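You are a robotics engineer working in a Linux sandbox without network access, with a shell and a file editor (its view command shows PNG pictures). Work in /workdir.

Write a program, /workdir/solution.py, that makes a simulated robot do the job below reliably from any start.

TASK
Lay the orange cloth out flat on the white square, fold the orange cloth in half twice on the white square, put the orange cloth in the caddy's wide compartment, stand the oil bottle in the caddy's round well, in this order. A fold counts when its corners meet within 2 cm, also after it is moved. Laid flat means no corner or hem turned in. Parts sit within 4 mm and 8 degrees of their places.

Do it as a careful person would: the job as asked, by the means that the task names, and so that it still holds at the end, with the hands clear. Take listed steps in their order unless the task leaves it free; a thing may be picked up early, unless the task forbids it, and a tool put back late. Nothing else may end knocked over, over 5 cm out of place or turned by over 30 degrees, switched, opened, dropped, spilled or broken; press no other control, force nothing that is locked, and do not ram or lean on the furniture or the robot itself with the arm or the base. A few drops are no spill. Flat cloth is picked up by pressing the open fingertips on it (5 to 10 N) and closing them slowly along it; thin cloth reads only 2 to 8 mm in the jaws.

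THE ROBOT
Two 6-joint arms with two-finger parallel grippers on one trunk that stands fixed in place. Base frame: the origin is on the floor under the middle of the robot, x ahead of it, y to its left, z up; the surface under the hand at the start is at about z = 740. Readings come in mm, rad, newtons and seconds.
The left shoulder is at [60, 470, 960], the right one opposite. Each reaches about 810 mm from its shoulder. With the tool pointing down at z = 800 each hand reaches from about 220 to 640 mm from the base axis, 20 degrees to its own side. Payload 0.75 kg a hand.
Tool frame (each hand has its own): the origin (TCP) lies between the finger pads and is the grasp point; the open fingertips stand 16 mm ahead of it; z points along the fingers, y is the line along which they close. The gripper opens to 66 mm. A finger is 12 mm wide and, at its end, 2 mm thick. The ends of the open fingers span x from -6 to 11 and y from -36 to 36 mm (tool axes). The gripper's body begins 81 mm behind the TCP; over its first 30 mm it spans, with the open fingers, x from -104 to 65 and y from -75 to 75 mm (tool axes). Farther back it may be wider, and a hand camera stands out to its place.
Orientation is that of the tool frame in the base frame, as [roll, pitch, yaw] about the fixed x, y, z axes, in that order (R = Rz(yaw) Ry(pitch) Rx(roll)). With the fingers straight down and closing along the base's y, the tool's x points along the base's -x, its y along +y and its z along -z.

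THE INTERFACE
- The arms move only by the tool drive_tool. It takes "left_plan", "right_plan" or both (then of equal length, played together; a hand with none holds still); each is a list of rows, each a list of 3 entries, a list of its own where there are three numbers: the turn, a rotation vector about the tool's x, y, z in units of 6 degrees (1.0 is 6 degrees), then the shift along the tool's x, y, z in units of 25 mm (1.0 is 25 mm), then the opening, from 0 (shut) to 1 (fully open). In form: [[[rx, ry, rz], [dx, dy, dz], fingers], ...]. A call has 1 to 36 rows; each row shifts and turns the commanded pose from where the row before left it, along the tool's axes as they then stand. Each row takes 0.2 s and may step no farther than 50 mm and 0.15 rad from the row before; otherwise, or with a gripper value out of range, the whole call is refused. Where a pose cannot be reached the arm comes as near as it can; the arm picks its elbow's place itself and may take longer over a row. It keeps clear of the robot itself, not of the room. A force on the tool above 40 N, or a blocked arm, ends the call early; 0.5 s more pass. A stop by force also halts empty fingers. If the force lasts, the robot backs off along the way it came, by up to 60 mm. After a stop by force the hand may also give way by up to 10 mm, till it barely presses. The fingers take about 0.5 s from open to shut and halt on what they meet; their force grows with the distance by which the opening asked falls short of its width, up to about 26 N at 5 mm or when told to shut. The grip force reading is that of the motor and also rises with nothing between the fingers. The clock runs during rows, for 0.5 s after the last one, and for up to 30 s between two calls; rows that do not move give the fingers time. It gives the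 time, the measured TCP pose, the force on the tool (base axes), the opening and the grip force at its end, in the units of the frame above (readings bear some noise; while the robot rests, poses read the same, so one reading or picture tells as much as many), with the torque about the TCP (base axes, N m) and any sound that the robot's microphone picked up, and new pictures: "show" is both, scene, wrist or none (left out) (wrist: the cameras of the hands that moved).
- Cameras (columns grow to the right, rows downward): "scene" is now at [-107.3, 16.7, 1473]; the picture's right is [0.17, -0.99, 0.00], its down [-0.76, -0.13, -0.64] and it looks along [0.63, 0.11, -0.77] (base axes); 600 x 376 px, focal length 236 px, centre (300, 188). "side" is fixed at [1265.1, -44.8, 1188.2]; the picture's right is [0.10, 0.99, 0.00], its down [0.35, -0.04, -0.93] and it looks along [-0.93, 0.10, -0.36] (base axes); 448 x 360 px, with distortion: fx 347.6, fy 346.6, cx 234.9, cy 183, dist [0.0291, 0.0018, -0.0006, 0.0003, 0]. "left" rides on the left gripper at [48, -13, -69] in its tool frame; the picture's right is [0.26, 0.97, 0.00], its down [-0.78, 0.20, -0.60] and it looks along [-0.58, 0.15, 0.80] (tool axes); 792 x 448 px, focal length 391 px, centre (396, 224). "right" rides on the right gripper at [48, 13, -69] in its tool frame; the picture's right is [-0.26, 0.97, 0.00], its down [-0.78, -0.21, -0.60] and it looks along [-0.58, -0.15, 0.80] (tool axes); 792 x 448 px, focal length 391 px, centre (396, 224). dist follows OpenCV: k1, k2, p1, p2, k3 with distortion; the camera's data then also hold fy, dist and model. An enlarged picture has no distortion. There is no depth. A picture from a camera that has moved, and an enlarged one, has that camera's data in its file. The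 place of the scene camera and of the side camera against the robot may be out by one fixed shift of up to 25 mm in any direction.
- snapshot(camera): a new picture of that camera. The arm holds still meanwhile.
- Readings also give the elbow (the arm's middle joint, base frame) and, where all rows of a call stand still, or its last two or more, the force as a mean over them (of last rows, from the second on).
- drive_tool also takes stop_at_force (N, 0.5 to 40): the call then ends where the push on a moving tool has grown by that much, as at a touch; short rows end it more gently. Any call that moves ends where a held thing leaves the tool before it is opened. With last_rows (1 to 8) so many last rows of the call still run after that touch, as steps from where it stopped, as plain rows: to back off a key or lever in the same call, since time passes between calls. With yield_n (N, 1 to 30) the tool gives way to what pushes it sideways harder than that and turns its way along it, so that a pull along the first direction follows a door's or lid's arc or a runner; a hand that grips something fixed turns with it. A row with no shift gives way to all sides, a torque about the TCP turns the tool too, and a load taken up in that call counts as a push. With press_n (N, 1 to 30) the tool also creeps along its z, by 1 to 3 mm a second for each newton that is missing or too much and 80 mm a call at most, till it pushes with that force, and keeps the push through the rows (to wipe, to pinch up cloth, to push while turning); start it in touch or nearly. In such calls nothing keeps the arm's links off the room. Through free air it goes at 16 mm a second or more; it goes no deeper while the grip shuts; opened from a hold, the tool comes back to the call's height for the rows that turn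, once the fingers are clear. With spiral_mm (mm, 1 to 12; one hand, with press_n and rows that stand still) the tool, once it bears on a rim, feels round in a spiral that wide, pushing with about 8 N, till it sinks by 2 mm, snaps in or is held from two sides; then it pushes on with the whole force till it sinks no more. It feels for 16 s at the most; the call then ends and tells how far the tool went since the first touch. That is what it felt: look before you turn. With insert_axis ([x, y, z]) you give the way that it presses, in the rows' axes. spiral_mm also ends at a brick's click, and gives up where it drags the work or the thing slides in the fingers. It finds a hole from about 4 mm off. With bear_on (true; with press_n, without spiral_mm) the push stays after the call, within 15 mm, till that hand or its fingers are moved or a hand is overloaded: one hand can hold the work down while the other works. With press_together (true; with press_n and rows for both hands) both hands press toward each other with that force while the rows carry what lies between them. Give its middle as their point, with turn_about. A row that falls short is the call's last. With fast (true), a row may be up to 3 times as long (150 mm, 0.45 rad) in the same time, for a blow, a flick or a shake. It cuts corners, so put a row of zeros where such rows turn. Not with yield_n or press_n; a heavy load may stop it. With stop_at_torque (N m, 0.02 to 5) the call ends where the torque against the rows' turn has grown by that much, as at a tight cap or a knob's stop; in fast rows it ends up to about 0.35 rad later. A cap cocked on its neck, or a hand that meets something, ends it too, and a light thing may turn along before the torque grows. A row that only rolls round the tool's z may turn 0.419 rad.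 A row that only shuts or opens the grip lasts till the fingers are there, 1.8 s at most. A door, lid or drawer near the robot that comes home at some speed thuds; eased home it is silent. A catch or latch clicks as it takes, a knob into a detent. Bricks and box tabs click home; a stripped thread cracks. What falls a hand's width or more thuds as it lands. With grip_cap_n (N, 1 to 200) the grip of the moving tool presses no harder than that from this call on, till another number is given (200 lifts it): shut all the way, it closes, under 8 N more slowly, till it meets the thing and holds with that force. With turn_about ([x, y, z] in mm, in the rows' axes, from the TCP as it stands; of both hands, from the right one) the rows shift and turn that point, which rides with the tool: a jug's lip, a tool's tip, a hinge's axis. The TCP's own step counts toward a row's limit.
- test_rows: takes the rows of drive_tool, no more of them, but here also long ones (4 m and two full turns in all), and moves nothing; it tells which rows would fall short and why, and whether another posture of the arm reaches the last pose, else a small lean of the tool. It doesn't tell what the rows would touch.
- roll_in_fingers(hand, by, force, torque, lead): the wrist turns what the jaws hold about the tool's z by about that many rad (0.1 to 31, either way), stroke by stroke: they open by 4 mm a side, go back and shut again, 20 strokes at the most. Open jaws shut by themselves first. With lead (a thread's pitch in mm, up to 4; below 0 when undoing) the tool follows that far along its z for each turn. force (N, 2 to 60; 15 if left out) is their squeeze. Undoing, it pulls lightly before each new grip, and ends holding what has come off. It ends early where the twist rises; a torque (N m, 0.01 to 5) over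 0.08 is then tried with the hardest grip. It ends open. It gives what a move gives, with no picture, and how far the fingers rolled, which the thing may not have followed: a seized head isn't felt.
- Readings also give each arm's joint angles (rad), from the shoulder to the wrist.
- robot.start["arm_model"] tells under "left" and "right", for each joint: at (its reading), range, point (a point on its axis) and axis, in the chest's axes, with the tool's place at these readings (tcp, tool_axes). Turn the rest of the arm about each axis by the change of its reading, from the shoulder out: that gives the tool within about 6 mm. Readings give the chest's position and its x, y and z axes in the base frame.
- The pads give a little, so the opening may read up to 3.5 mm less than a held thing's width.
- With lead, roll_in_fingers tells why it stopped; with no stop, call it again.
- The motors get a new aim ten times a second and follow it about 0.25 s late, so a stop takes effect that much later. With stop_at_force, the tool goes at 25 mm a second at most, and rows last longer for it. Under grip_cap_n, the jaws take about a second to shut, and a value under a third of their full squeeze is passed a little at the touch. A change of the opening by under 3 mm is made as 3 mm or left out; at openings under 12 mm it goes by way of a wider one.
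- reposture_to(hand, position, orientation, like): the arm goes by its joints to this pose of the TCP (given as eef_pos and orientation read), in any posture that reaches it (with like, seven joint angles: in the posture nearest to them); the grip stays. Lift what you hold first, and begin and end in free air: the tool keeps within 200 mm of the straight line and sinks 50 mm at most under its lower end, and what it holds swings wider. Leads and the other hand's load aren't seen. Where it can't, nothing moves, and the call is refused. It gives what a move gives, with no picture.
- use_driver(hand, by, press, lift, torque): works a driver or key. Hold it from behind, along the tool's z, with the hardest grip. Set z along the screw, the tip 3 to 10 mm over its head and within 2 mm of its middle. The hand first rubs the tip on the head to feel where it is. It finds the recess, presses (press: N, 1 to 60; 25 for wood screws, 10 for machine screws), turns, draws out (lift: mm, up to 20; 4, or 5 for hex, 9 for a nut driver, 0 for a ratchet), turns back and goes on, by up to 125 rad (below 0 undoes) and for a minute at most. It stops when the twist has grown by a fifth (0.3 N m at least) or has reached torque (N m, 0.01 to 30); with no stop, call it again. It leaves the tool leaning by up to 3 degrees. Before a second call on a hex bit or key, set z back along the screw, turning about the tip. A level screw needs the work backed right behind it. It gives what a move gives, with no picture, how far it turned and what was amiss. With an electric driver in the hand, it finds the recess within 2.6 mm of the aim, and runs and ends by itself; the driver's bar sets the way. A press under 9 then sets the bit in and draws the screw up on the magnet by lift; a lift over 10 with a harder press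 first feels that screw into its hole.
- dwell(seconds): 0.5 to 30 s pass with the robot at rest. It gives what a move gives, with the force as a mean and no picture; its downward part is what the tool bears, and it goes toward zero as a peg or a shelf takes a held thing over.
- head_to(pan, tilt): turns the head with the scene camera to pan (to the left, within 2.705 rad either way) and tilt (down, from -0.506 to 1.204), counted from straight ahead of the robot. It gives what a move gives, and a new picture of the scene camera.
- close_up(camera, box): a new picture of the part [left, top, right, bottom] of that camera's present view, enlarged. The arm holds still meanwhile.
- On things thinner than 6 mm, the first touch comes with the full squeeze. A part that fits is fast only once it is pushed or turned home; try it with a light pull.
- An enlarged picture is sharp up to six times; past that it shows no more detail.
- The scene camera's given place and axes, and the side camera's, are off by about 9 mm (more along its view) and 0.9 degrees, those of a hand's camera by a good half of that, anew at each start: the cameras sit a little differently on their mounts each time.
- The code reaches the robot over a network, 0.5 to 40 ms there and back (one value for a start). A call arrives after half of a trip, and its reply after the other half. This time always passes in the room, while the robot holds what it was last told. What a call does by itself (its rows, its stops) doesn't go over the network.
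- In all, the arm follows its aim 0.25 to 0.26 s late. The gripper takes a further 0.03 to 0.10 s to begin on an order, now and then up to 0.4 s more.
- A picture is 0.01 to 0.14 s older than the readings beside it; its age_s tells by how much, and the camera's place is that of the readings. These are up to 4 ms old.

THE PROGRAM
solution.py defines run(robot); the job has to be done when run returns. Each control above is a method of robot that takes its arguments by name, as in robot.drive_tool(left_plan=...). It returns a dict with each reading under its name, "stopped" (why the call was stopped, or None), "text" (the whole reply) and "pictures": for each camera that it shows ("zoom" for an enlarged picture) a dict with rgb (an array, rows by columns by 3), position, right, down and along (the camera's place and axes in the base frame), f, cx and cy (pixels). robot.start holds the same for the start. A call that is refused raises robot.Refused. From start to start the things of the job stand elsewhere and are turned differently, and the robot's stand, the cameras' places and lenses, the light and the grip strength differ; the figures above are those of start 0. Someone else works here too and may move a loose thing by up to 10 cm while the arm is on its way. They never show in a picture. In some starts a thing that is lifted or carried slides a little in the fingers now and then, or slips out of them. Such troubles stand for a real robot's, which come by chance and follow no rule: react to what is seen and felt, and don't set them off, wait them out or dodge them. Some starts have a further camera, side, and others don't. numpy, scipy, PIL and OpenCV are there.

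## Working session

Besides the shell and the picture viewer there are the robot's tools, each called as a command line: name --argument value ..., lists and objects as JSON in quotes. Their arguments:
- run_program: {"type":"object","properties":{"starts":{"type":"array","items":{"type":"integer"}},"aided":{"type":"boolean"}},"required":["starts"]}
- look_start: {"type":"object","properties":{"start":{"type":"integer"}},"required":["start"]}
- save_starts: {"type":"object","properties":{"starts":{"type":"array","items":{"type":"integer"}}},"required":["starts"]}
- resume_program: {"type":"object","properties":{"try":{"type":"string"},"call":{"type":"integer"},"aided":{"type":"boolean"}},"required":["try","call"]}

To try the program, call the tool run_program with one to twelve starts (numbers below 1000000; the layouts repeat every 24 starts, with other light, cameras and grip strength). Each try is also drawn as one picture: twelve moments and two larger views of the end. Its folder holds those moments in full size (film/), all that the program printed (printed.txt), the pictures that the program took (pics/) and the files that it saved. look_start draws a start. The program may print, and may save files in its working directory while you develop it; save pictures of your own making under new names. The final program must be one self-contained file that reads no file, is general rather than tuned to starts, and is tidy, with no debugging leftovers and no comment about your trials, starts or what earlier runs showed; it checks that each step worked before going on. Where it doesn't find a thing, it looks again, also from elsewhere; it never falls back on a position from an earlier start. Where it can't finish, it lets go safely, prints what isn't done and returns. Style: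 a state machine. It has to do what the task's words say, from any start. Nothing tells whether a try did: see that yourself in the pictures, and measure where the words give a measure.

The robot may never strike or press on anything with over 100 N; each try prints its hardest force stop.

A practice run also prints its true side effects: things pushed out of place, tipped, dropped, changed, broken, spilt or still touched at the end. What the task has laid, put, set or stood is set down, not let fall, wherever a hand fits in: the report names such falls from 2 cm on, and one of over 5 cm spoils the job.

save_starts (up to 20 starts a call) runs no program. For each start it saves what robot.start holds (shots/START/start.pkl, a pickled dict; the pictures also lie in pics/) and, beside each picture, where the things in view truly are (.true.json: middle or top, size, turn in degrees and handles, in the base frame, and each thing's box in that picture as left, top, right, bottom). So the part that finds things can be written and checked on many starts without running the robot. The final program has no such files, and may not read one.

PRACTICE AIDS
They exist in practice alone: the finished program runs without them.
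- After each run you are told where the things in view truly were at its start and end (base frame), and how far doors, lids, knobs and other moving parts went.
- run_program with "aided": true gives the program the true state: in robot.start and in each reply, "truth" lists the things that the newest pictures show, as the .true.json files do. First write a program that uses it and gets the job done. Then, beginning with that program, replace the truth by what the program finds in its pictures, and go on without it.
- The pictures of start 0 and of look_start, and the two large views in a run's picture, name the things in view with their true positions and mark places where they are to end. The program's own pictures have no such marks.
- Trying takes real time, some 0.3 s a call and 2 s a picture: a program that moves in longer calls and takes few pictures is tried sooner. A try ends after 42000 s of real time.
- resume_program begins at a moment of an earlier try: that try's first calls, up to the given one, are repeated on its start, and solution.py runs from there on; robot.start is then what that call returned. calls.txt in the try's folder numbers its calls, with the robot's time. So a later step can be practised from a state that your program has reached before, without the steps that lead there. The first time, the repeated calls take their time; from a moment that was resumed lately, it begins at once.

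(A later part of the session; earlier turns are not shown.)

```bash
cd /workdir && cat src/handling.py
```

```text
# ---------------------------------------------------------------- handling cloth

PRESS = 9.0  # newtons
GOOD_HOLD = 1.45  # what the jaws read at least with a pleat in them
SCOOP_LEAN = 0.75
CREEP = 1.4 * UP  # a row that doesn't move at all would wait for the fingers


class Pinch:
    """Where a hand is to pinch: the outer finger's spot, the way from it to the inner finger, and the opening.

    The inner finger stays put while the jaws shut, unless the pinch is centred. Partner is the other hand's place.
    """

    def __init__(self, hand, outer, inward, opening, centred=False, partner=None, floor=TABLE):
        self.hand, self.opening, self.centred, self.floor = hand, opening, centred, floor
        self.middle = outer + unit(inward) * opening / 2
        outward = heading(radial(hand, self.middle))
        utmost = self.middle + outward * (6.0 + max(0.0, outward @ unit(inward)) * opening / 2 * (not centred))
        self.stance = level_attitude(hand, raised(utmost, floor), bearing(inward) + np.pi / 2, partner)
        if self.middle[0] < STAND_FRONT + 7 + 0.1 * abs(self.middle[1] - SHOULDER[hand][1]):
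            self.stance = None
        if self.stance:
            self.yaw, self.tilt = self.stance
            self.axes = attitude(self.yaw, self.tilt)
            self.sign = np.sign(self.axes[:2, 1] @ inward)
            self.line = self.sign * self.axes[:2, 1]
            self.askew = abs(float(cross2(self.line, unit(inward))))

    @classmethod
    def at_tip(cls, hand, tip, partner=None, opening=30.0):
        """A small bite of a tip, along its middle line; a larger one would crease it for good."""
        return cls(hand, tip.place - 2.0 * tip.inward, tip.inward, opening, partner=partner)

    @classmethod
    def along_hem(cls, hand, place, along, inside, inset, opening, centred=False):
        """A pleat across a hem, with both fingers on the cloth even where the jaws can't be set parallel to it."""
        across = turned(unit(along), np.pi / 2)
        across *= np.sign(across @ inside)
        pinch = cls(hand, place - opening / 2 * unit(along) + inset * across, along, opening, centred)
        if pinch.stance:
            pinch.middle = pinch.middle + across * max(0.0, pinch.askew * opening / 2 - 2.0)
        return pinch

    def touch(self):
        """The tool's tip when the fingers touch down."""
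        pad = np.clip(2.5 + 20 * self.tilt, -4.0, 9.0)
        return raised(self.middle - pad * self.axes[:2, 0], touch_height(self.axes, self.floor))

    def face_about(self):
        """The same pinch with the hand turned by half a turn."""
        self.yaw, self.tilt, self.sign = wrapped(self.yaw + np.pi), -self.tilt, -self.sign
        self.axes = attitude(self.yaw, self.tilt)

    def rolled(self, angle):
        """The axes with the outer finger raised by this angle."""
        return spin(angle * raised(turned(self.line, np.pi / 2), 0.0)) @ self.axes

    def widen(self, more):
        self.opening += more
        if not self.centred:
            self.middle = self.middle + self.line * (more / 2 + 3.0)


def leant(axes, toward, angle):
    """The axes with the fingers swung toward a level direction."""
    return spin(angle * np.cross(-UP, raised(unit(toward[:2]), 0.0))) @ axes


def leaning(hand, tip, yaw, toward, angle):
    """Axes that lean by up to this angle: less where the arm's reach would bring the gripper down to the table."""
    for part in np.linspace(1, 0, 11):
        axes = leant(attitude(yaw), toward, part * angle)
        if -within_reach(hand, tip, axes)[2, 2] > np.cos(0.87):
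            break
    return axes


def touch_height(axes, floor=TABLE):
    return floor + 0.5 + 9.0 * norm(axes[:2, 2])


class Handler:
    """The hands' moves with the cloth."""

    def __init__(self, arms):
        self.arms = arms
        self.held = {}

    def holds(self, *hands):
        return all(hand in self.held and 0.95 < self.arms.width(hand) < 14 for hand in hands)

    def hover(self, spots):
        """Steers the tips till they stand right above their spots. Gives the aims that this took."""
        aims = dict(spots)
        for _ in range(3):
            self.arms.move({hand: [(aim + 7 * UP,)] for hand, aim in aims.items()}, speed=60)
            off = {hand: raised(self.arms.pose(hand)[0] - spot, 0.0) for hand, spot in spots.items()}
            if max(map(norm, off.values())) < 0.9:
                break
            aims = {hand: aims[hand] - 0.8 * np.clip(off[hand], -6, 6) for hand in spots}
        return aims

    def press_on(self, spots):
        """From just above, sets each tip on its spot and presses. Gives the poses that keep up the push."""
        arms = self.arms
        arms.play({hand: [(spot + height * UP, arms.aim(hand)[1], arms.opening[hand], push)
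                          for height, push in ((4.0, 0.0), (0.5, 0.0), (0.0, PRESS))] for hand, spot in spots.items()})
        return {hand: (raised(spot, arms.pose(hand)[0][2] - 0.5), arms.aim(hand)[1]) for hand, spot in spots.items()}

    def shut_on(self, pinches):
        spots = {p.hand: p.touch() for p in pinches}
        poses, tracks = self.press_on(self.hover(spots) if pinches[0].centred else spots), {}
        for p in pinches:
            tip, axes = poses[p.hand]
            slide = 0.0 if p.centred else p.sign / 2
            tracks[p.hand] = [(tip + slide * (p.opening - width) * axes[:, 1] + CREEP * (0.5 - row % 2), axes, width, PRESS)
                              for row, width in enumerate((*np.linspace(p.opening, 13.0, 6)[1:], 0.0, 0.0), 1)]
            self.held[p.hand] = p
        self.arms.play(tracks)

    def pinch(self, pinches):
        """Presses the open fingertips on the cloth and shuts them. True if every hand then holds some.

        A small bite is tried by a short lift, and one that fails is taken again, wider.
        """
        arms = self.arms
        if not arms.move({p.hand: [(p.touch() + 80 * UP, p.axes, p.opening),
                                   (p.touch() + 40 * UP,), (p.touch() + 12 * UP,)] for p in pinches}):
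            return False
        self.shut_on(pinches)
        missed = [p for p in pinches if arms.width(p.hand) < GOOD_HOLD]
        doubtful = [p for p in pinches if p not in missed and not p.centred]
        if doubtful:
            arms.move({p.hand: [(arms.pose(p.hand)[0] + 35 * UP,)] for p in doubtful})
            missed += [p for p in doubtful if not self.holds(p.hand)]
        if missed:
            for p in missed:
                p.widen(10.0)
            arms.move({p.hand: [(arms.aim(p.hand)[0] + UP, None, 20.0), (arms.aim(p.hand)[0] + 2 * UP, None, p.opening),
                                (p.touch() + 24 * UP,), (p.touch() + 16 * UP,)] for p in missed})
            self.shut_on(missed)
        return self.holds(*(p.hand for p in pinches))

    def let_go(self, hands, sweep=(0.0, 0.0), floor=TABLE):
        """Opens the jaws close above the floor and lifts them; a sweep lays over the flap that stood in them."""
        arms, paths = self.arms, {}
        high = [hand for hand in hands if self.holds(hand) and arms.aim(hand)[0][2] > floor + 25]
        for nearer in (0.0, 0.2, 0.2) if high else ():
            places = {hand: arms.aim(hand)[0] + nearer * (SHOULDER[hand] - arms.aim(hand)[0]) for hand in high}
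            if arms.move({hand: [(raised(place, floor + 18),)] for hand, place in places.items()}, speed=120):
                break
        for hand in hands:
            tip = arms.aim(hand)[0]
            away = tip + raised(sweep, 0.0)
            paths[hand] = [(tip + CREEP, None, 16.0), (tip, None, 16.0 if any(sweep) else 36.0),
                           (tip + CREEP,), (away,), (away + 45 * UP,)]
            self.held.pop(hand, None)
        arms.move(paths, speed=110)

    def drag(self, strokes):
        """Presses the fingertips on the cloth and slides it: (from, to) for each hand. False if out of reach."""
        stances = {hand: level_attitude(hand, raised(max(ends, key=lambda p: norm(p - SHOULDER[hand][:2])), TABLE),
                                        radial(hand, ends[1]), strokes[OTHER[hand]][1]) for hand, ends in strokes.items()}
        if not all(stances.values()):
            return False
        arms = self.arms
        axes = {hand: attitude(*stance) for hand, stance in stances.items()}
        spots = {hand: raised(strokes[hand][0], touch_height(axes[hand])) for hand in strokes}
        if not arms.move({hand: [(spot + 70 * UP, axes[hand], 16.0), (spot + 12 * UP,)] for hand, spot in spots.items()}):
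            return False
        poses = self.press_on(spots)
        lags = {hand: np.zeros(2) for hand in strokes}
        longest = max(norm(end - start) for start, end in strokes.values())
        for share in (min(1.0, 14.0 / longest), min(1.0, 30.0 / longest), 1.0):
            places = {hand: start + share * (end - start) for hand, (start, end) in strokes.items()}
            if not arms.move({hand: [(raised(places[hand] - lags[hand], poses[hand][0][2]),)] for hand in strokes}, 70, PRESS):
                break
            lags = {hand: np.clip(arms.miss(hand)[:2], -12, 12) for hand in strokes}
        arms.move({hand: [(arms.aim(hand)[0] + 45 * UP,)] for hand in strokes}, speed=110)
        return True

    def stroke(self, pinches, steps):
        """The inner finger pins the cloth while the outer one goes through (opening, height above the cloth) steps."""
        arms = self.arms

        def pose(p, pin, width, lift):
            return pin + raised(-p.line * width / 2, lift / 2), p.rolled(lift / width), width

        pins = {p.hand: p.touch() + raised(p.line * p.opening / 2, 0.0) for p in pinches}
        starts = {p.hand: pose(p, pins[p.hand], *steps[0]) for p in pinches}
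        if not arms.move({hand: [(tip + 70 * UP, axes, width), (tip + 35 * UP,), (tip + 12 * UP,)]
                          for hand, (tip, axes, width) in starts.items()}):
            return
        pressed = self.press_on({hand: start[0] for hand, start in starts.items()})
        arms.play({p.hand: [(*pose(p, pins[p.hand] + pressed[p.hand][0] - starts[p.hand][0], *step), PRESS)
                            for step in steps[1:]] for p in pinches})
        arms.move({p.hand: [(arms.aim(p.hand)[0] + 50 * UP,)] for p in pinches}, speed=130)

    def smooth(self, pinches):
        """A pinch backward: the outer finger skims over the corner and unfolds what lies on top of it."""
        self.stroke(pinches, list(zip(np.linspace(13.0, FULL_OPEN, 9), np.linspace(2.6, 0.8, 9))))

    def slip_off(self, hands):
        """Opens the leaning jaws and draws them back off the cloth."""
        paths = {}
        for hand in hands:
            tip, axes = self.arms.aim(hand)
            paths[hand] = [(tip + CREEP, None, 16.0), (tip, None, 26.0), (tip - 25 * axes[:, 2], None, 30.0),
                           (tip - 40 * axes[:, 2] + 25 * UP,)]
            self.held.pop(hand, None)
        self.arms.move(paths, speed=110)

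    @staticmethod
    def trail(length, travel, slack, last=6.0):
        """(distance, height) of a hand that lays hanging cloth down: level at first, so that its end trails."""
        laid = min(25 + slack, 0.3 * length)
        return [(0.0, length + slack), (travel - length + laid - 10, length - laid), (travel - 25, last + 12), (travel, last)]

    def lay_kite(self, start, end):
        """Hangs the cloth from the right hand and draws it out on the table. True if the hand still holds it."""
        arms = self.arms
        tip, upright = arms.aim("right")[0], attitude(bearing(end - start) + np.pi / 2)
        arms.move({"right": [(raised(tip[:2] + 25 * self.held["right"].line, TABLE + 90),)]})
        if self.holds("right"):
            arms.move({"right": [(raised((tip[:2] + start) / 2, TABLE + 380), upright), (raised(start, TABLE + 445), upright)]})
            self.put_down({"right": [(raised(start + gone * unit(end - start), TABLE + height), upright)
                                     for gone, height in self.trail(392.0, norm(end - start), 32.0, 14.0)]})
        return self.holds("right")

    def put_down(self, paths, speed=200.0):
        """Moves hands that hold the cloth low; a wrist that went the long way round would wring it."""
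        self.arms.move(paths, speed=speed, go_round=False)

    def lay(self, start, end, length, span, ease=16.0, slack=20.0, by_corners=False):
        """Both hands lift the cloth till it hangs by this length, stretch it across the way and lay it from start to end.

        Jaws that hold corners turn with them, which keeps the hem between them from rolling over, and end leaning.
        True if both hands still hold the cloth.
        """
        arms = self.arms
        tips = {hand: arms.pose(hand)[0][:2] for hand in HANDS}
        middle, line = (tips["left"] + tips["right"]) / 2, tips["left"] - tips["right"]
        turn = wrapped(np.pi / 2 - bearing(line))
        yaws = {hand: radial(hand, tips[hand]) + wrapped(bearing(arms.aim(hand)[1][:2, 1]) - np.pi / 2 - radial(hand, tips[hand]))
                for hand in HANDS}
        way = np.sign(end[0] - start[0])
        twists = {hand: by_corners * (0.7 * way * SIDE[hand] - wrapped(yaws[hand] - bearing(line), np.pi)) for hand in HANDS}

        def waypoint(hand, place, height, share, width, twisted=0.0):
            half = SIDE[hand] * width / 2 * heading(bearing(line) + share * turn)
            tip = raised(place + half, TABLE + height)
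            yaw = yaws[hand] + share * turn + twisted * twists[hand]
            yaw = np.clip(yaw, radial(hand, tip) - 2.6, radial(hand, tip) + 2.6)
            return tip, attitude(yaw, lean_from(place - half, tip, yaw))

        arms.move({hand: [(raised(tips[hand] - SIDE[hand] * ease / 2 * unit(line), TABLE + 45),)] for hand in HANDS})
        if not self.holds(*HANDS):
            return False
        lift, down = {}, {}
        for hand in HANDS:
            lift[hand] = [waypoint(hand, middle + share * (start - middle), np.interp(share, [0.0, 0.8], [90.0, length + 35]),
                                   share, norm(line) - ease, share / 2) for share in np.linspace(0, 1, 6)]
            lift[hand].append(waypoint(hand, start, length + 35, 1.0, span, 0.5))
            down[hand] = [waypoint(hand, start + gone * unit(end - start), height, 1.0, span, twisted)
                          for (gone, height), twisted in zip(self.trail(length, norm(end - start), slack), (0.5, 0.7, 1.0, 1.0))]
            tip, axes = down[hand][-1]
            yaw = bearing(axes[:2, 1]) - np.pi / 2
            if by_corners:
                inward = heading(-SIDE[hand] * (2.0 if way > 0 else 0.6))
                ends = [tip + raised([-way * back, 0], up) for (tip, _), back, up in zip(down[hand][-2:], (35, 14), (55, 26))]
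                down[hand][-2:] = [(tip, leaning(hand, tip, yaw, inward, lean)) for tip, lean in zip(ends, (0.6, 0.8))]
                continue
            stance = extension(hand, tip, axes) > WRIST_REACH and level_attitude(hand, raised(tip, TABLE), yaw)
            if stance:
                axes = attitude(*stance) @ spin(np.pi * UP * (abs(wrapped(stance[0] - yaw)) > np.pi / 2))
            down[hand][-2:] = [(tip + 9 * norm(axes[:2, 2]) * UP, axes) for tip, _ in down[hand][-2:]]
        arms.move(lift)
        self.put_down(down)
        return self.holds(*HANDS)

    def fan(self, target):
        """The left hand carries its end of a strip's spine over to the other end, and lets go there.

        It first peels the strip back along the diagonal, then circles the spine's middle, so the flap is never slack.
        Held high, the flap doesn't drag the lower half along. At last the fingers lean toward the flap, so that its
        two layers lie as they will once they are free.
        """
        arms = self.arms
        start = arms.pose("left")[0][:2]
        along = unit(target - start)
        across = turned(along, np.pi / 2)
        pivot = (start + target) / 2 - 17 * across
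        yaw = wrapped(bearing(arms.aim("left")[1][:2, 1]) - np.pi / 2)

        def mirrored(angle, height, share=1.0, lean=0.0):
            normal = turned(along, angle)
            place = start + 2 * share * normal * ((pivot - start) @ normal)
            tip = raised(place - (share == 1) * unit(place - pivot) * max(height - 35, 0) ** 1.5 / 14, TABLE + height)
            return tip, leaning("left", tip, yaw - share * (np.pi - 2 * angle), turned(across, 2 * angle), lean)

        peel = [mirrored(np.pi / 4, height, share) for share, height in ((0.15, 35.0), (0.5, 75.0), (1.0, 55.0))]
        circle = [mirrored(angle, np.interp(angle, [0.0, 0.05, 0.55, np.pi / 4], [15.0, 65.0, 65.0, 55.0]),
                           lean=np.interp(angle, [np.pi / 8, np.pi / 4], [0.7, 0.0]))
                  for angle in (*np.linspace(np.pi / 4, 0, 9)[1:-1], 0.05, 0.0)]
        arms.move({"left": peel + circle}, speed=110)
        self.slip_off(["left"])

    def scoop(self, place, inward, depth, rise):
        """The left hand leans till its lower finger slides under a fold, and shuts on the fold.

        That finger lifts the fold by rise, and on to the other one; an upper finger that came down would drag the top
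        layer back. The smaller the rise, the surer is the hold.
        """
        arms, opening = self.arms, min(36.0 + 1.25 * rise, 46.0)
        axes = leant(attitude(bearing(inward) + np.pi / 2), inward, SCOOP_LEAN)
        axes = within_reach("left", raised(place, TABLE + 12), axes)
        to_middle = axes[:, 1] * np.sign(axes[2, 1]) * opening / 2

        def tip(gone, height):
            return raised(place + gone * inward, TABLE + 1.6 + height) + to_middle

        if not arms.move({"left": [(tip(-30, 110), axes, opening), (tip(-30, 70),), (tip(-22, 25),), (tip(-18, 10),)]}):
            return
        level = (self.press_on({"left": tip(-16, 0)})["left"][0] - tip(-16, 0))[2] + 1.0
        arms.move({"left": [(tip(-16, level + 0.5),), (tip(depth, level),)]}, speed=45)
        gone, level = depth + 0.4 * rise, level + rise
        arms.move({"left": [(tip(gone, level),)]}, speed=45)
        travels = (opening - 5) * np.array([0.16, 0.32, 0.48, 0.64, 0.8, 1.0, 1.0])
        arms.play({"left": [(tip(gone + 0.34 * travel, level + 0.3 * travel) + CREEP * (row % 2), axes,
                             (opening - travel) * (row < 6), 0.0) for row, travel in enumerate(travels, 1)]})
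        self.held["left"] = None
```

```bash
cd /workdir && cat src/job_look.py src/job_flat.py
```

```text
# ---------------------------------------------------------------- the job

NEAR, FAR = (3, 0), (2, 1)  # the corners for the left and the right hand
TIME_LIMIT, REFOLD_LIMIT = 2200.0, 1400.0  # seconds
CORNERS_MEET = (18.5, 18.5, 20.5, 23.5)  # how far apart they may look, at the first and at later folds
TURNED_IN = 9.5  # a corner that looks cut off by more is folded
CURLED = {3: 4.3, 0: 6.0}  # a near corner that looks cut off by more points up
SCOOPS = ((14, 12, 3.3), (16, 12, 3.3), (12, 12, 3.3), (18, 12, 3.3), (15, 10, 2.8),
          (20, 10, 2.8), (22, 4, 2.0), (28, 0, 2.0))  # depth, rise and thinnest hold


class Job:
    """A state machine: each state is a method that acts, checks the outcome and gives the next state, or None."""

    STEPS = ("lay the cloth flat on the square", "fold it in half twice", "put it in the caddy", "stand the bottle in the well")
    HEAD_POSES = ((0.0, 0.85), (-0.25, 0.95), (0.25, 0.75))

    def __init__(self, robot):
        self.robot = robot
        self.arms = Arms(robot)
        self.eyes = Eyes(robot, self.arms)
        self.handler = Handler(self.arms)
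        self.done = [False] * len(self.STEPS)
        self.spent = collections.Counter()
        self.random = np.random.default_rng(0)
        self.square, self.view, self.cloth = None, None, None
        self.well, self.caddy_yaw, self.grip = None, 0.0, None
        self.just_held, self.flaps, self.cuts = [], [], None
        self.wear = np.zeros(4)  # how often each corner has been pinched
        self.spine_end, self.inset = None, 0.0

    def run(self):
        state = self.find_square
        while state and (self.arms.last["time_s"] < TIME_LIMIT or self.done[0]):
            try:
                state = state()
            except self.robot.Refused:
                state = self.start_over if self.spend("refusal", 3) else None
        try:
            self.free_hands()
            self.step_aside()
            self.park(["right"])
        except self.robot.Refused:
            print("Not done: take the hands clear")
        for step, done in zip(self.STEPS, self.done):
            if not done:
                print("Not done:", step)

    def spend(self, what, most):
        """Counts an attempt; False once there have been too many."""
        self.spent[what] += 1
        return self.spent[what] <= most

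    def begin_anew(self):
        self.done = [False] * len(self.STEPS)
        self.spent["lay"] = self.spent["short"] = self.spent["blunt"] = 0

    def free_hands(self):
        if self.grip:
            self.leave_bottle()
        if self.handler.held:
            self.handler.let_go(list(self.handler.held))

    def start_over(self):
        for hand in HANDS:
            self.arms.take_over(hand)
        self.free_hands()
        return self.find_square if self.square is None else self.take_bottle if self.done[2] else self.survey

    # ------------------------------------------------------------ moving about and looking

    def park(self, hands=HANDS, wide=True):
        """Lifts the hands and takes them to the sides, out of the scene camera's way."""
        paths = {}
        for hand in hands:
            tip, axes = self.arms.aim(hand)
            place = np.array([340.0, 470.0 * SIDE[hand], 1010.0])
            if not wide:
                place = np.array([np.clip(tip[0], 330.0, 520.0), self.square[1] + 250.0 * SIDE[hand], 900.0])
                place[1] = SIDE[hand] * max(SIDE[hand] * place[1], 230.0)
            if norm(tip - place) > 30:
                paths[hand] = [(raised(tip, max(tip[2], 840.0)), axes), (place, attitude(-0.3 * SIDE[hand]), 36.0)]
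        if paths:
            self.arms.move(paths, speed=240)
        for hand in hands:
            if hand in self.arms.unsure or norm(self.arms.miss(hand)) > 14:
                self.arms.take_over(hand)

    def step_aside(self):
        """Takes the left hand out of the view of the caddy and the bottle."""
        tip, axes = self.arms.aim("left")
        place = np.array([290.0, 610.0, 1030.0])
        if norm(tip - place) > 30:
            self.arms.move({"left": [(raised(tip, max(tip[2], 930.0)), axes), (place, attitude(0.5))]}, speed=240)

    def find_square(self):
        """Finds the white square, and from the hands' pictures of it how the arms and cameras truly sit."""
        self.park()
        self.eyes.turn_head(*self.HEAD_POSES[self.spent["square"]])
        middle = rough_square(self.eyes.scene(raised(rectangle(np.array([520.0, 20.0]), (680, 800)), TABLE)))
        if middle is not None:
            scene = self.eyes.scene(raised(rectangle(middle, SQUARE + 130), TABLE))
            self.square = self.eyes.calibrate(middle, scene, self.shots_around(middle))
        if self.square is not None:
            return self.take_tip
        return self.find_square if self.spend("square", len(self.HEAD_POSES) - 1) else None

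    def shots_around(self, middle):
        shots = {hand: [] for hand in HANDS}
        for around, distance, height in ((1.6, 370, 260), (2.4, 270, 330), (1.4, 250, 280), (1.8, 220, 180)):
            paths = {}
            for hand in HANDS:
                tip = raised(middle + distance * heading(SIDE[hand] * around), TABLE + height + 20 * self.spent["square"])
                tip[0] = np.clip(tip[0], 290.0, 560.0)
                toward = middle - tip[:2]
                paths[hand] = [(tip, attitude(bearing(toward), np.arctan2(norm(toward), height) - 0.42), FULL_OPEN)]
            self.arms.move(paths, speed=240)
            self.arms.rest(HANDS, show="wrist")
            for hand in HANDS:
                shots[hand].append(self.eyes.raw_wrist(hand))
        return shots

    def see_cloth(self):
        zone = rectangle(self.square + [0, -170], (680, 820))
        outline = orange_outline(self.eyes.scene(raised(zone, TABLE)), self.square)
        if outline is not None:
            low, high = outline.points.min(0), outline.points.max(0)
            zone = rectangle((low + high) / 2, np.maximum(high - low + 70, (200, 460)))
            self.view = self.eyes.scene(raised(zone, TABLE))
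            outline = orange_outline(self.view, self.square) or outline
        self.cloth = outline
        return outline

    def look_down(self, hand, place, back, z, tilt):
        """A hand's picture from above a place."""
        yaw = radial(hand, place)
        spot, tip = place - back * heading(yaw), self.arms.aim(hand)[0]
        height = max(z, TABLE + BOTTLE_HEIGHT + 45)
        self.arms.move({hand: [(raised(tip, max(tip[2], height)),),
                               (raised(spot, height), attitude(yaw, tilt), FULL_OPEN), (raised(spot, z),)]})
        self.arms.rest([hand], show="wrist")
        return self.eyes.wrist(hand)

    def look_beside(self, hand, corner, yaw, floor, back, height):
        """A hand's close-up of the folded cloth's corners, from low on their right."""
        tip = raised(corner - [0, back], floor + height)
        self.arms.move({hand: [(tip + (60 + 1.5 * height) * UP, attitude(np.pi / 2), FULL_OPEN), (tip,)]})
        self.arms.rest([hand], show="wrist")
        view = self.eyes.close_up(hand, self.eyes.wrist(hand), raised(rectangle(corner + [-7, 17], (90, 100)), floor))
        return Stack(view, corner, yaw, floor)

    def caddy_views(self):
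        """Pictures of the caddy and the bottle: the scene camera's, and as long as more are wanted, the left hand's."""
        self.step_aside()
        yield self.see_caddy()
        for offset in ((20, 420), (100, 300), (-60, 560)):
            view = self.look_down("left", self.square + offset, 0.0, TABLE + 300, 0.55)
            self.note_caddy(view)
            yield view
        self.step_aside()

    def see_caddy(self):
        view = self.eyes.scene(raised(rectangle(self.square + [20, 420], (520, 560)), CADDY_TOP))
        self.note_caddy(view)
        return view

    def note_caddy(self, view):
        """Finds the well and the caddy's heading; a well that is hidden keeps its last place."""
        well = find_well(view, self.square + [100, 330], 140)
        if well is not None:
            self.well, self.caddy_yaw = well, caddy_yaw(view, well)

    def find_caddy(self):
        return any(self.well is not None for _ in self.caddy_views())

    def on_table(self, pinch):
        offset = pinch.middle - self.square
        return bool(pinch.stance) and offset[0] > 14 - TABLE_FRONT and offset[1] > 14 - TABLE_RIGHT

    # ------------------------------------------------------------ states that lay the cloth flat

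    def survey(self):
        """Looks at the free cloth and picks the next step from how open it lies."""
        self.done = [False] * len(self.STEPS)
        self.park(wide=False)
        cloth = self.see_cloth()
        if cloth is None:
            return self.search_cloth
        sheet = Sheet(cloth)
        slack = 1.0 + 0.1 * np.clip(self.spent["lay"] - 4, 0, 4)
        turned_in = sheet.cuts > TURNED_IN * slack
        curl = {k: sheet.cuts[k] / CURLED[k] for k in NEAR}
        final = self.wear[list(NEAR)].sum() <= self.wear[list(FAR)].sum() or self.spent["lay"] > 2
        if self.lies_spread():
            rounds, before, self.cuts = self.spent["smooth"], self.cuts, sheet.cuts
            self.flaps = [k for k in range(4) if turned_in[k] and (rounds <= 1 or sheet.cuts[k] < before[k] - 3)
                          or rounds == 0 and final and (k in FAR or curl[k] > 1)]
            if self.flaps and self.spend("smooth", 4):
                return self.smooth_corners
        slack += 0.25 * np.clip(self.wear[list(FAR)].mean() - 1, 0, 1)  # one more lay would bring worn corners near
        if final and not turned_in.any() and max(curl.values()) < slack ** 2 and self.lies_open(1.9):
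            if self.lies_open(slack) and self.lies_on_square():
                self.done[0] = True
                return self.fold_once
            if self.spend("tug", 2):
                return self.tug
        if cloth.area > 0.58 * CLOTH ** 2 and self.spent["hem"] < (6 if cloth.area > 0.85 * CLOTH ** 2 else 3):
            return self.take_hem
        return self.take_tip

    def lies_spread(self):
        """Whether nothing but corners is turned in."""
        sheet = Sheet(self.cloth)
        return self.cloth.area > 0.93 * CLOTH ** 2 and sheet.fill > 0.94 and max(sheet.waviness) < 30

    def lies_open(self, slack):
        """Whether the outline is a full rectangle with straight sides."""
        sheet = Sheet(self.cloth)
        return (self.cloth.area > (1.02 - 0.035 * slack) * CLOTH ** 2 and sheet.fill > 1 - 0.015 * slack
                and max(sheet.waviness) < 9 * slack and abs(sheet.sides[0] - sheet.sides[2]) < 12 * slack)

    def lies_on_square(self):
        return np.abs(self.cloth.points - self.square).max() < SQUARE / 2 + 1 and abs(Sheet(self.cloth).yaw) < 0.13

    def flat_place(self):
        """Where the open cloth is best laid: on the square, as near to the hands' common reach as that allows."""
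        return self.square + np.clip([470.0, 0.0] - self.square, [-22, -18], [22, 18])

    def corner_pinches(self, sheet, pair, insets, opening):
        """For the left and the right corner of a pair, as far as insets names them and the hands reach them."""
        pinches = [Pinch(hand, sheet.corners[k] + insets[k] * sheet.inward[k], sheet.inward[k], opening, partner=sheet.corners[other])
                   for hand, k, other in zip(HANDS, pair, pair[::-1]) if k in insets]
        pinches = [pinch for pinch in pinches if self.on_table(pinch)]
        if pinches:
            self.park([hand for hand in HANDS if hand not in (pinch.hand for pinch in pinches)], wide=False)
        return pinches

    def smooth_corners(self):
        """A corner that has been pinched stays folded over until a finger has pressed it flat."""
        sheet = Sheet(self.cloth)
        insets = {k: max(-3.0, min(2 * sheet.gaps[k] - 42, sheet.gaps[k] - 4)) for k in self.flaps}
        for pair in (NEAR, FAR):
            pinches = self.corner_pinches(sheet, pair, insets, FULL_OPEN)
            if pinches:
                self.handler.smooth(pinches)
        return self.survey

    def slide_to(self, place):
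        """Two fingertips near the leading corners slide the open cloth to a place and pull it straight."""
        sheet = Sheet(self.cloth)
        ahead = 1.0 if place[0] > sheet.middle[0] else -1.0
        for behind, inside in ((32.0, 18.0), (45.0, 15.0), (60.0, 13.0), (80.0, 13.0), (110.0, 13.0)):
            strokes = {}
            for hand, index in zip(HANDS, FAR if ahead > 0 else NEAR):
                inset = np.array([ahead * behind, SIDE[hand] * inside])
                goal = place + np.array([ahead * np.mean(sheet.sides[::2]), SIDE[hand] * (sheet.sides[2 - int(ahead)] + 8)]) / 2
                strokes[hand] = (sheet.corners[index] - turned(inset, sheet.yaw), goal - inset)
            if self.handler.drag(strokes):
                return True
        return False

    def tug(self):
        return self.survey if self.slide_to(self.flat_place()) else self.take_hem

    def take_tip(self):
        """The right hand takes the likeliest corner and draws the cloth out by it."""
        self.park()
        cloth = self.see_cloth()
        if cloth is None:
            return self.search_cloth
        tips = [(corner_odds(self.view, cloth, tip) + self.random.uniform(0.0, 0.3), tip) for tip in cloth.tips]
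        tips += [(-9.0, Tip(point, unit(cloth.middle - point))) for point in cloth.points[::20]]
        choices = []
        for odds, tip in tips:
            pinch = Pinch.at_tip("right", tip, opening=30.0 + 8.0 * min(self.spent["miss"], 2))
            if self.on_table(pinch):
                again = any(norm(tip.place - spot) < 50 for spot in self.just_held)
                choices.append((odds - 0.5 * pinch.tilt - 2.0 * pinch.askew - 2.5 * again, pinch))
        self.just_held, self.spent["hem"] = [], 0
        if not choices:
            return self.fetch
        return self.draw_out(max(choices, key=lambda choice: choice[0])[1])

    def draw_out(self, pinch):
        return self.lay_kite if self.handler.pinch([pinch]) else self.miss_tip

    def miss_tip(self):
        self.spent["miss"] += 1
        self.handler.let_go(["right"])
        return self.take_tip

    def lay_kite(self):
        self.park(["left"])
        start = np.array([max(335.0, self.square[0] - 225), min(self.square[1] + 240, 175.0)])
        if not self.handler.lay_kite(start, start + 540 * heading(-1.36)):
            return self.miss_tip
        self.spent["miss"] = self.spent["tail"] = self.spent["apex"] = 0
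        return self.take_tail

    def search_cloth(self):
        """Cloth that the scene camera doesn't show on the table is looked for in the caddy, and with the hands' cameras."""
        if not self.spend("search", 4):
            return None
        self.park()
        if self.see_cloth():
            return self.survey
        spots = covered_floor(self.see_caddy(), self.well, self.caddy_yaw) if self.find_caddy() else []
        if spots:
            return self.bring(Pinch("left", np.mean(spots, 0) - [0, 20], [0, 1], 40.0, floor=CADDY_FLOOR + 2), 230.0)
        for hand, offset in (("left", (0, 100)), ("right", (-100, -250)), ("right", (100, -350))):
            self.cloth = orange_outline(self.look_down(hand, self.square + offset, 0.0, TABLE + 300, 0.55), self.square)
            self.park([hand])
            if self.cloth:
                return self.fetch
        return None

    def fetch(self):
        """Cloth with no tip in the right hand's reach is taken anywhere by its edge, with either hand."""
        cloth = self.cloth
        pinches = [Pinch(hand, point, cloth.middle - point, 40.0) for point in cloth.points[::10] for hand in HANDS]
        pinches = [pinch for pinch in pinches if self.on_table(pinch)]
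        if not pinches or not self.spend("fetch", 4):
            return None
        return self.bring(min(pinches, key=lambda pinch: pinch.tilt + pinch.askew + abs(pinch.middle[1]) / 500), 40.0)

    def bring(self, pinch, height):
        """Takes the cloth by this pinch to where both hands reach it."""
        if pinch.stance and self.handler.pinch([pinch]):
            self.arms.move({pinch.hand: [(raised(pinch.middle, TABLE + height),), (raised([400.0, 0.0], TABLE + height),),
                                         (raised([370.0, -120.0 * SIDE[pinch.hand]], TABLE + 20),)]}, speed=160)
            self.handler.let_go([pinch.hand])
        else:
            self.handler.let_go([pinch.hand], floor=pinch.floor)
        return self.take_tip

    def drop_anchor(self):
        self.just_held = [self.arms.pose("right")[0][:2]]
        self.handler.let_go(list(self.handler.held) or ["right"])
        return self.take_tip

    def take_tail(self):
        """The left hand takes the hem near the far end; stretched between the hands, the cloth hangs as a triangle."""
        cloth = self.see_cloth()
        if cloth is None:
            return self.drop_anchor
        anchor = self.arms.pose("right")[0][:2]
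        reaches = np.linalg.norm(cloth.points - anchor, axis=1)
        index = int(np.argmax(reaches))
        tail, choices = cloth.points[index], []
        for way in (1, -1):
            steps = int(np.clip(cloth.edge_from(index, way)[2] - 26, 46, 80) / Outline.STEP)
            before, spot, after = cloth.points[(index + way * steps + np.array([-9, 0, 9])) % len(reaches)]
            pinch = Pinch.along_hem("left", spot, way * (after - before), turned(after - before, np.pi / 2), 9.0, 36.0)
            spread = abs(cross2(unit(spot - tail), unit(anchor - tail)))
            if self.on_table(pinch) and spread > 0.4:
                choices.append((min(spread, 0.75) + steps / 100 - 0.2 * pinch.tilt, pinch))
        if not choices or reaches.max() < 352 - 14 * min(self.spent["short"], 3):
            self.spent["short"] += 1
            return self.drop_anchor
        if not self.handler.pinch([max(choices, key=lambda choice: choice[0])[1]]):
            self.handler.let_go(["left"])
            self.park(["left"])
            return self.take_tail if self.spend("tail", 3) else self.drop_anchor
        span = norm(self.arms.pose("left")[0][:2] - anchor) + 5
        start = np.array([max(275.0, self.square[0] - 275), min(self.square[1] + 185, 175.0) - span / 2])
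        if not self.handler.lay(start, start + [335, 0], 227.0, span, slack=15.0):
            self.handler.let_go(HANDS)
            return self.survey
        self.handler.let_go(["left"])
        return self.take_apex

    def take_apex(self):
        """The triangle's apex is a neighbour of the held corner; by these two the cloth hangs open."""
        self.park(["left"], wide=False)
        cloth = self.see_cloth()
        if cloth is None or not self.handler.holds("right"):
            return self.drop_anchor
        anchor = self.arms.pose("right")[0][:2]
        apex = cloth.farthest(cloth.points @ heading(np.pi + 0.25))
        if apex.angle > 1.95 and self.spend("blunt", 2):
            return self.lay_kite  # a pinch would crease an apex that is turned in for good
        pinch = Pinch.at_tip("left", apex, anchor)
        if not (self.on_table(pinch) and 205 < norm(apex.place - anchor) < 335):
            return self.drop_anchor
        if not self.handler.pinch([pinch]):
            self.handler.let_go(["left"])
            return self.take_apex if self.spend("apex", 3) else self.drop_anchor
        self.wear = self.wear.mean() + np.array([1, 0, 0, 1])
        return self.lay_toward

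    def take_hem(self):
        """Both hands take the two soundest neighbouring corners of the roughly spread cloth, to turn it over by them.

        What was tucked under then lies on top. Corners that have been held stay curled up a little. That does no harm
        at the far hem, which is folded inside, so the last lay is one away from the robot, by the near corners.
        """
        sheet, choices = Sheet(self.cloth), []
        is_spread = self.lies_spread()
        tips = sheet.tips
        if is_spread:
            tips = [Tip(corner + gap * inward, inward) if cut > TURNED_IN else tip
                    for tip, corner, inward, gap, cut in zip(tips, sheet.corners, sheet.inward, sheet.gaps, sheet.cuts)]
        flaws = 6.0 * np.maximum(sheet.skews - 0.06, 0.0) + np.clip(sheet.cuts - TURNED_IN, 0.0, 9.0) / 3
        for pair, liking in ((NEAR, 0.7 * is_spread), (FAR, 0.0), ((2, 3), -0.4), ((0, 1), -0.4)):
            left, right = (tips[k] for k in pair)
            line = left.place - right.place
            pinches = [Pinch.at_tip("left", left, right.place), Pinch.at_tip("right", right, left.place)]
            clean = left.cornerness + right.cornerness
            if (all(map(self.on_table, pinches)) and 205 < norm(line) < 335 and unit(line)[1] > -0.25
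                    and (clean > 1.2 or self.cloth.area > 0.75 * CLOTH ** 2)):
                again = sum(norm(tip.place - spot) < 60 for tip in (left, right) for spot in self.just_held)
                value = liking - flaws[list(pair)].sum() - max(280 - norm(line), 0) / 20 - sum(0.2 * p.tilt + p.askew for p in pinches)
                wear = self.wear[[pair[1], (pair[0] + 2) % 4, (pair[1] + 2) % 4, pair[0]]] + [1, 0, 0, 1]
                value -= 0.3 * np.clip(wear[[0, 3] if pair == FAR else [1, 2]] - 1, 0, 2).sum()
                if not is_spread:
                    value += 0.3 * clean - 0.2 * again + self.random.uniform(0, 0.4)
                choices.append((value, pair, pinches, wear))
        if not choices:
            return self.take_tip
        self.spent["hem"] += 1
        _, pair, pinches, wear = max(choices, key=lambda choice: choice[0])
        if not self.handler.pinch(pinches):
            self.handler.let_go(HANDS)
            return self.survey
        self.wear = wear
        return self.lay_toward if pair == FAR else self.lay_away

    def held_span(self):
        """How far apart the hands have to be to stretch the hem between them."""
        span = norm(self.arms.pose("left")[0] - self.arms.pose("right")[0])
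        return span + np.clip(276 - span, 3, 16)

    def farthest(self, reach, y):
        """How far ahead both hands get with the held cloth's middle at y, each within this reach of its shoulder."""
        aside = SHOULDER["left"][1] + abs(y) - self.held_span() / 2
        return SHOULDER["left"][0] + np.sqrt(reach ** 2 - aside ** 2)

    def lay_toward(self):
        end = max(np.clip(self.square[0] - 155, 287.0, 315.0), self.square[0] - TABLE_FRONT + 35)
        return self.lay_open(min(end + 375, self.farthest(745.0, self.flat_place()[1])), end)

    def lay_away(self):
        nearest = max(STAND_FRONT + 30, self.square[0] - TABLE_FRONT - 20)
        end = min(max(self.flat_place()[0] + CLOTH / 2, nearest + 345), self.farthest(705.0, self.flat_place()[1]))
        self.wear = self.wear[[1, 0, 3, 2]]
        return self.lay_open(max(end - 375, nearest), end)

    def lay_open(self, start, end):
        """Hung by two corners, the cloth falls open; it is laid down so that the free hem trails."""
        y = self.flat_place()[1]
        laid = self.handler.lay(np.array([start, y]), np.array([end, y]), 288.0, self.held_span(), by_corners=True)
        self.just_held = [self.arms.pose(hand)[0][:2] for hand in HANDS]
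        if laid:
            self.handler.slip_off(HANDS)
        else:
            self.handler.let_go(HANDS)
        self.spent["lay"] += 1
        self.spent["tug"] = self.spent["smooth"] = 0
        return self.survey
```

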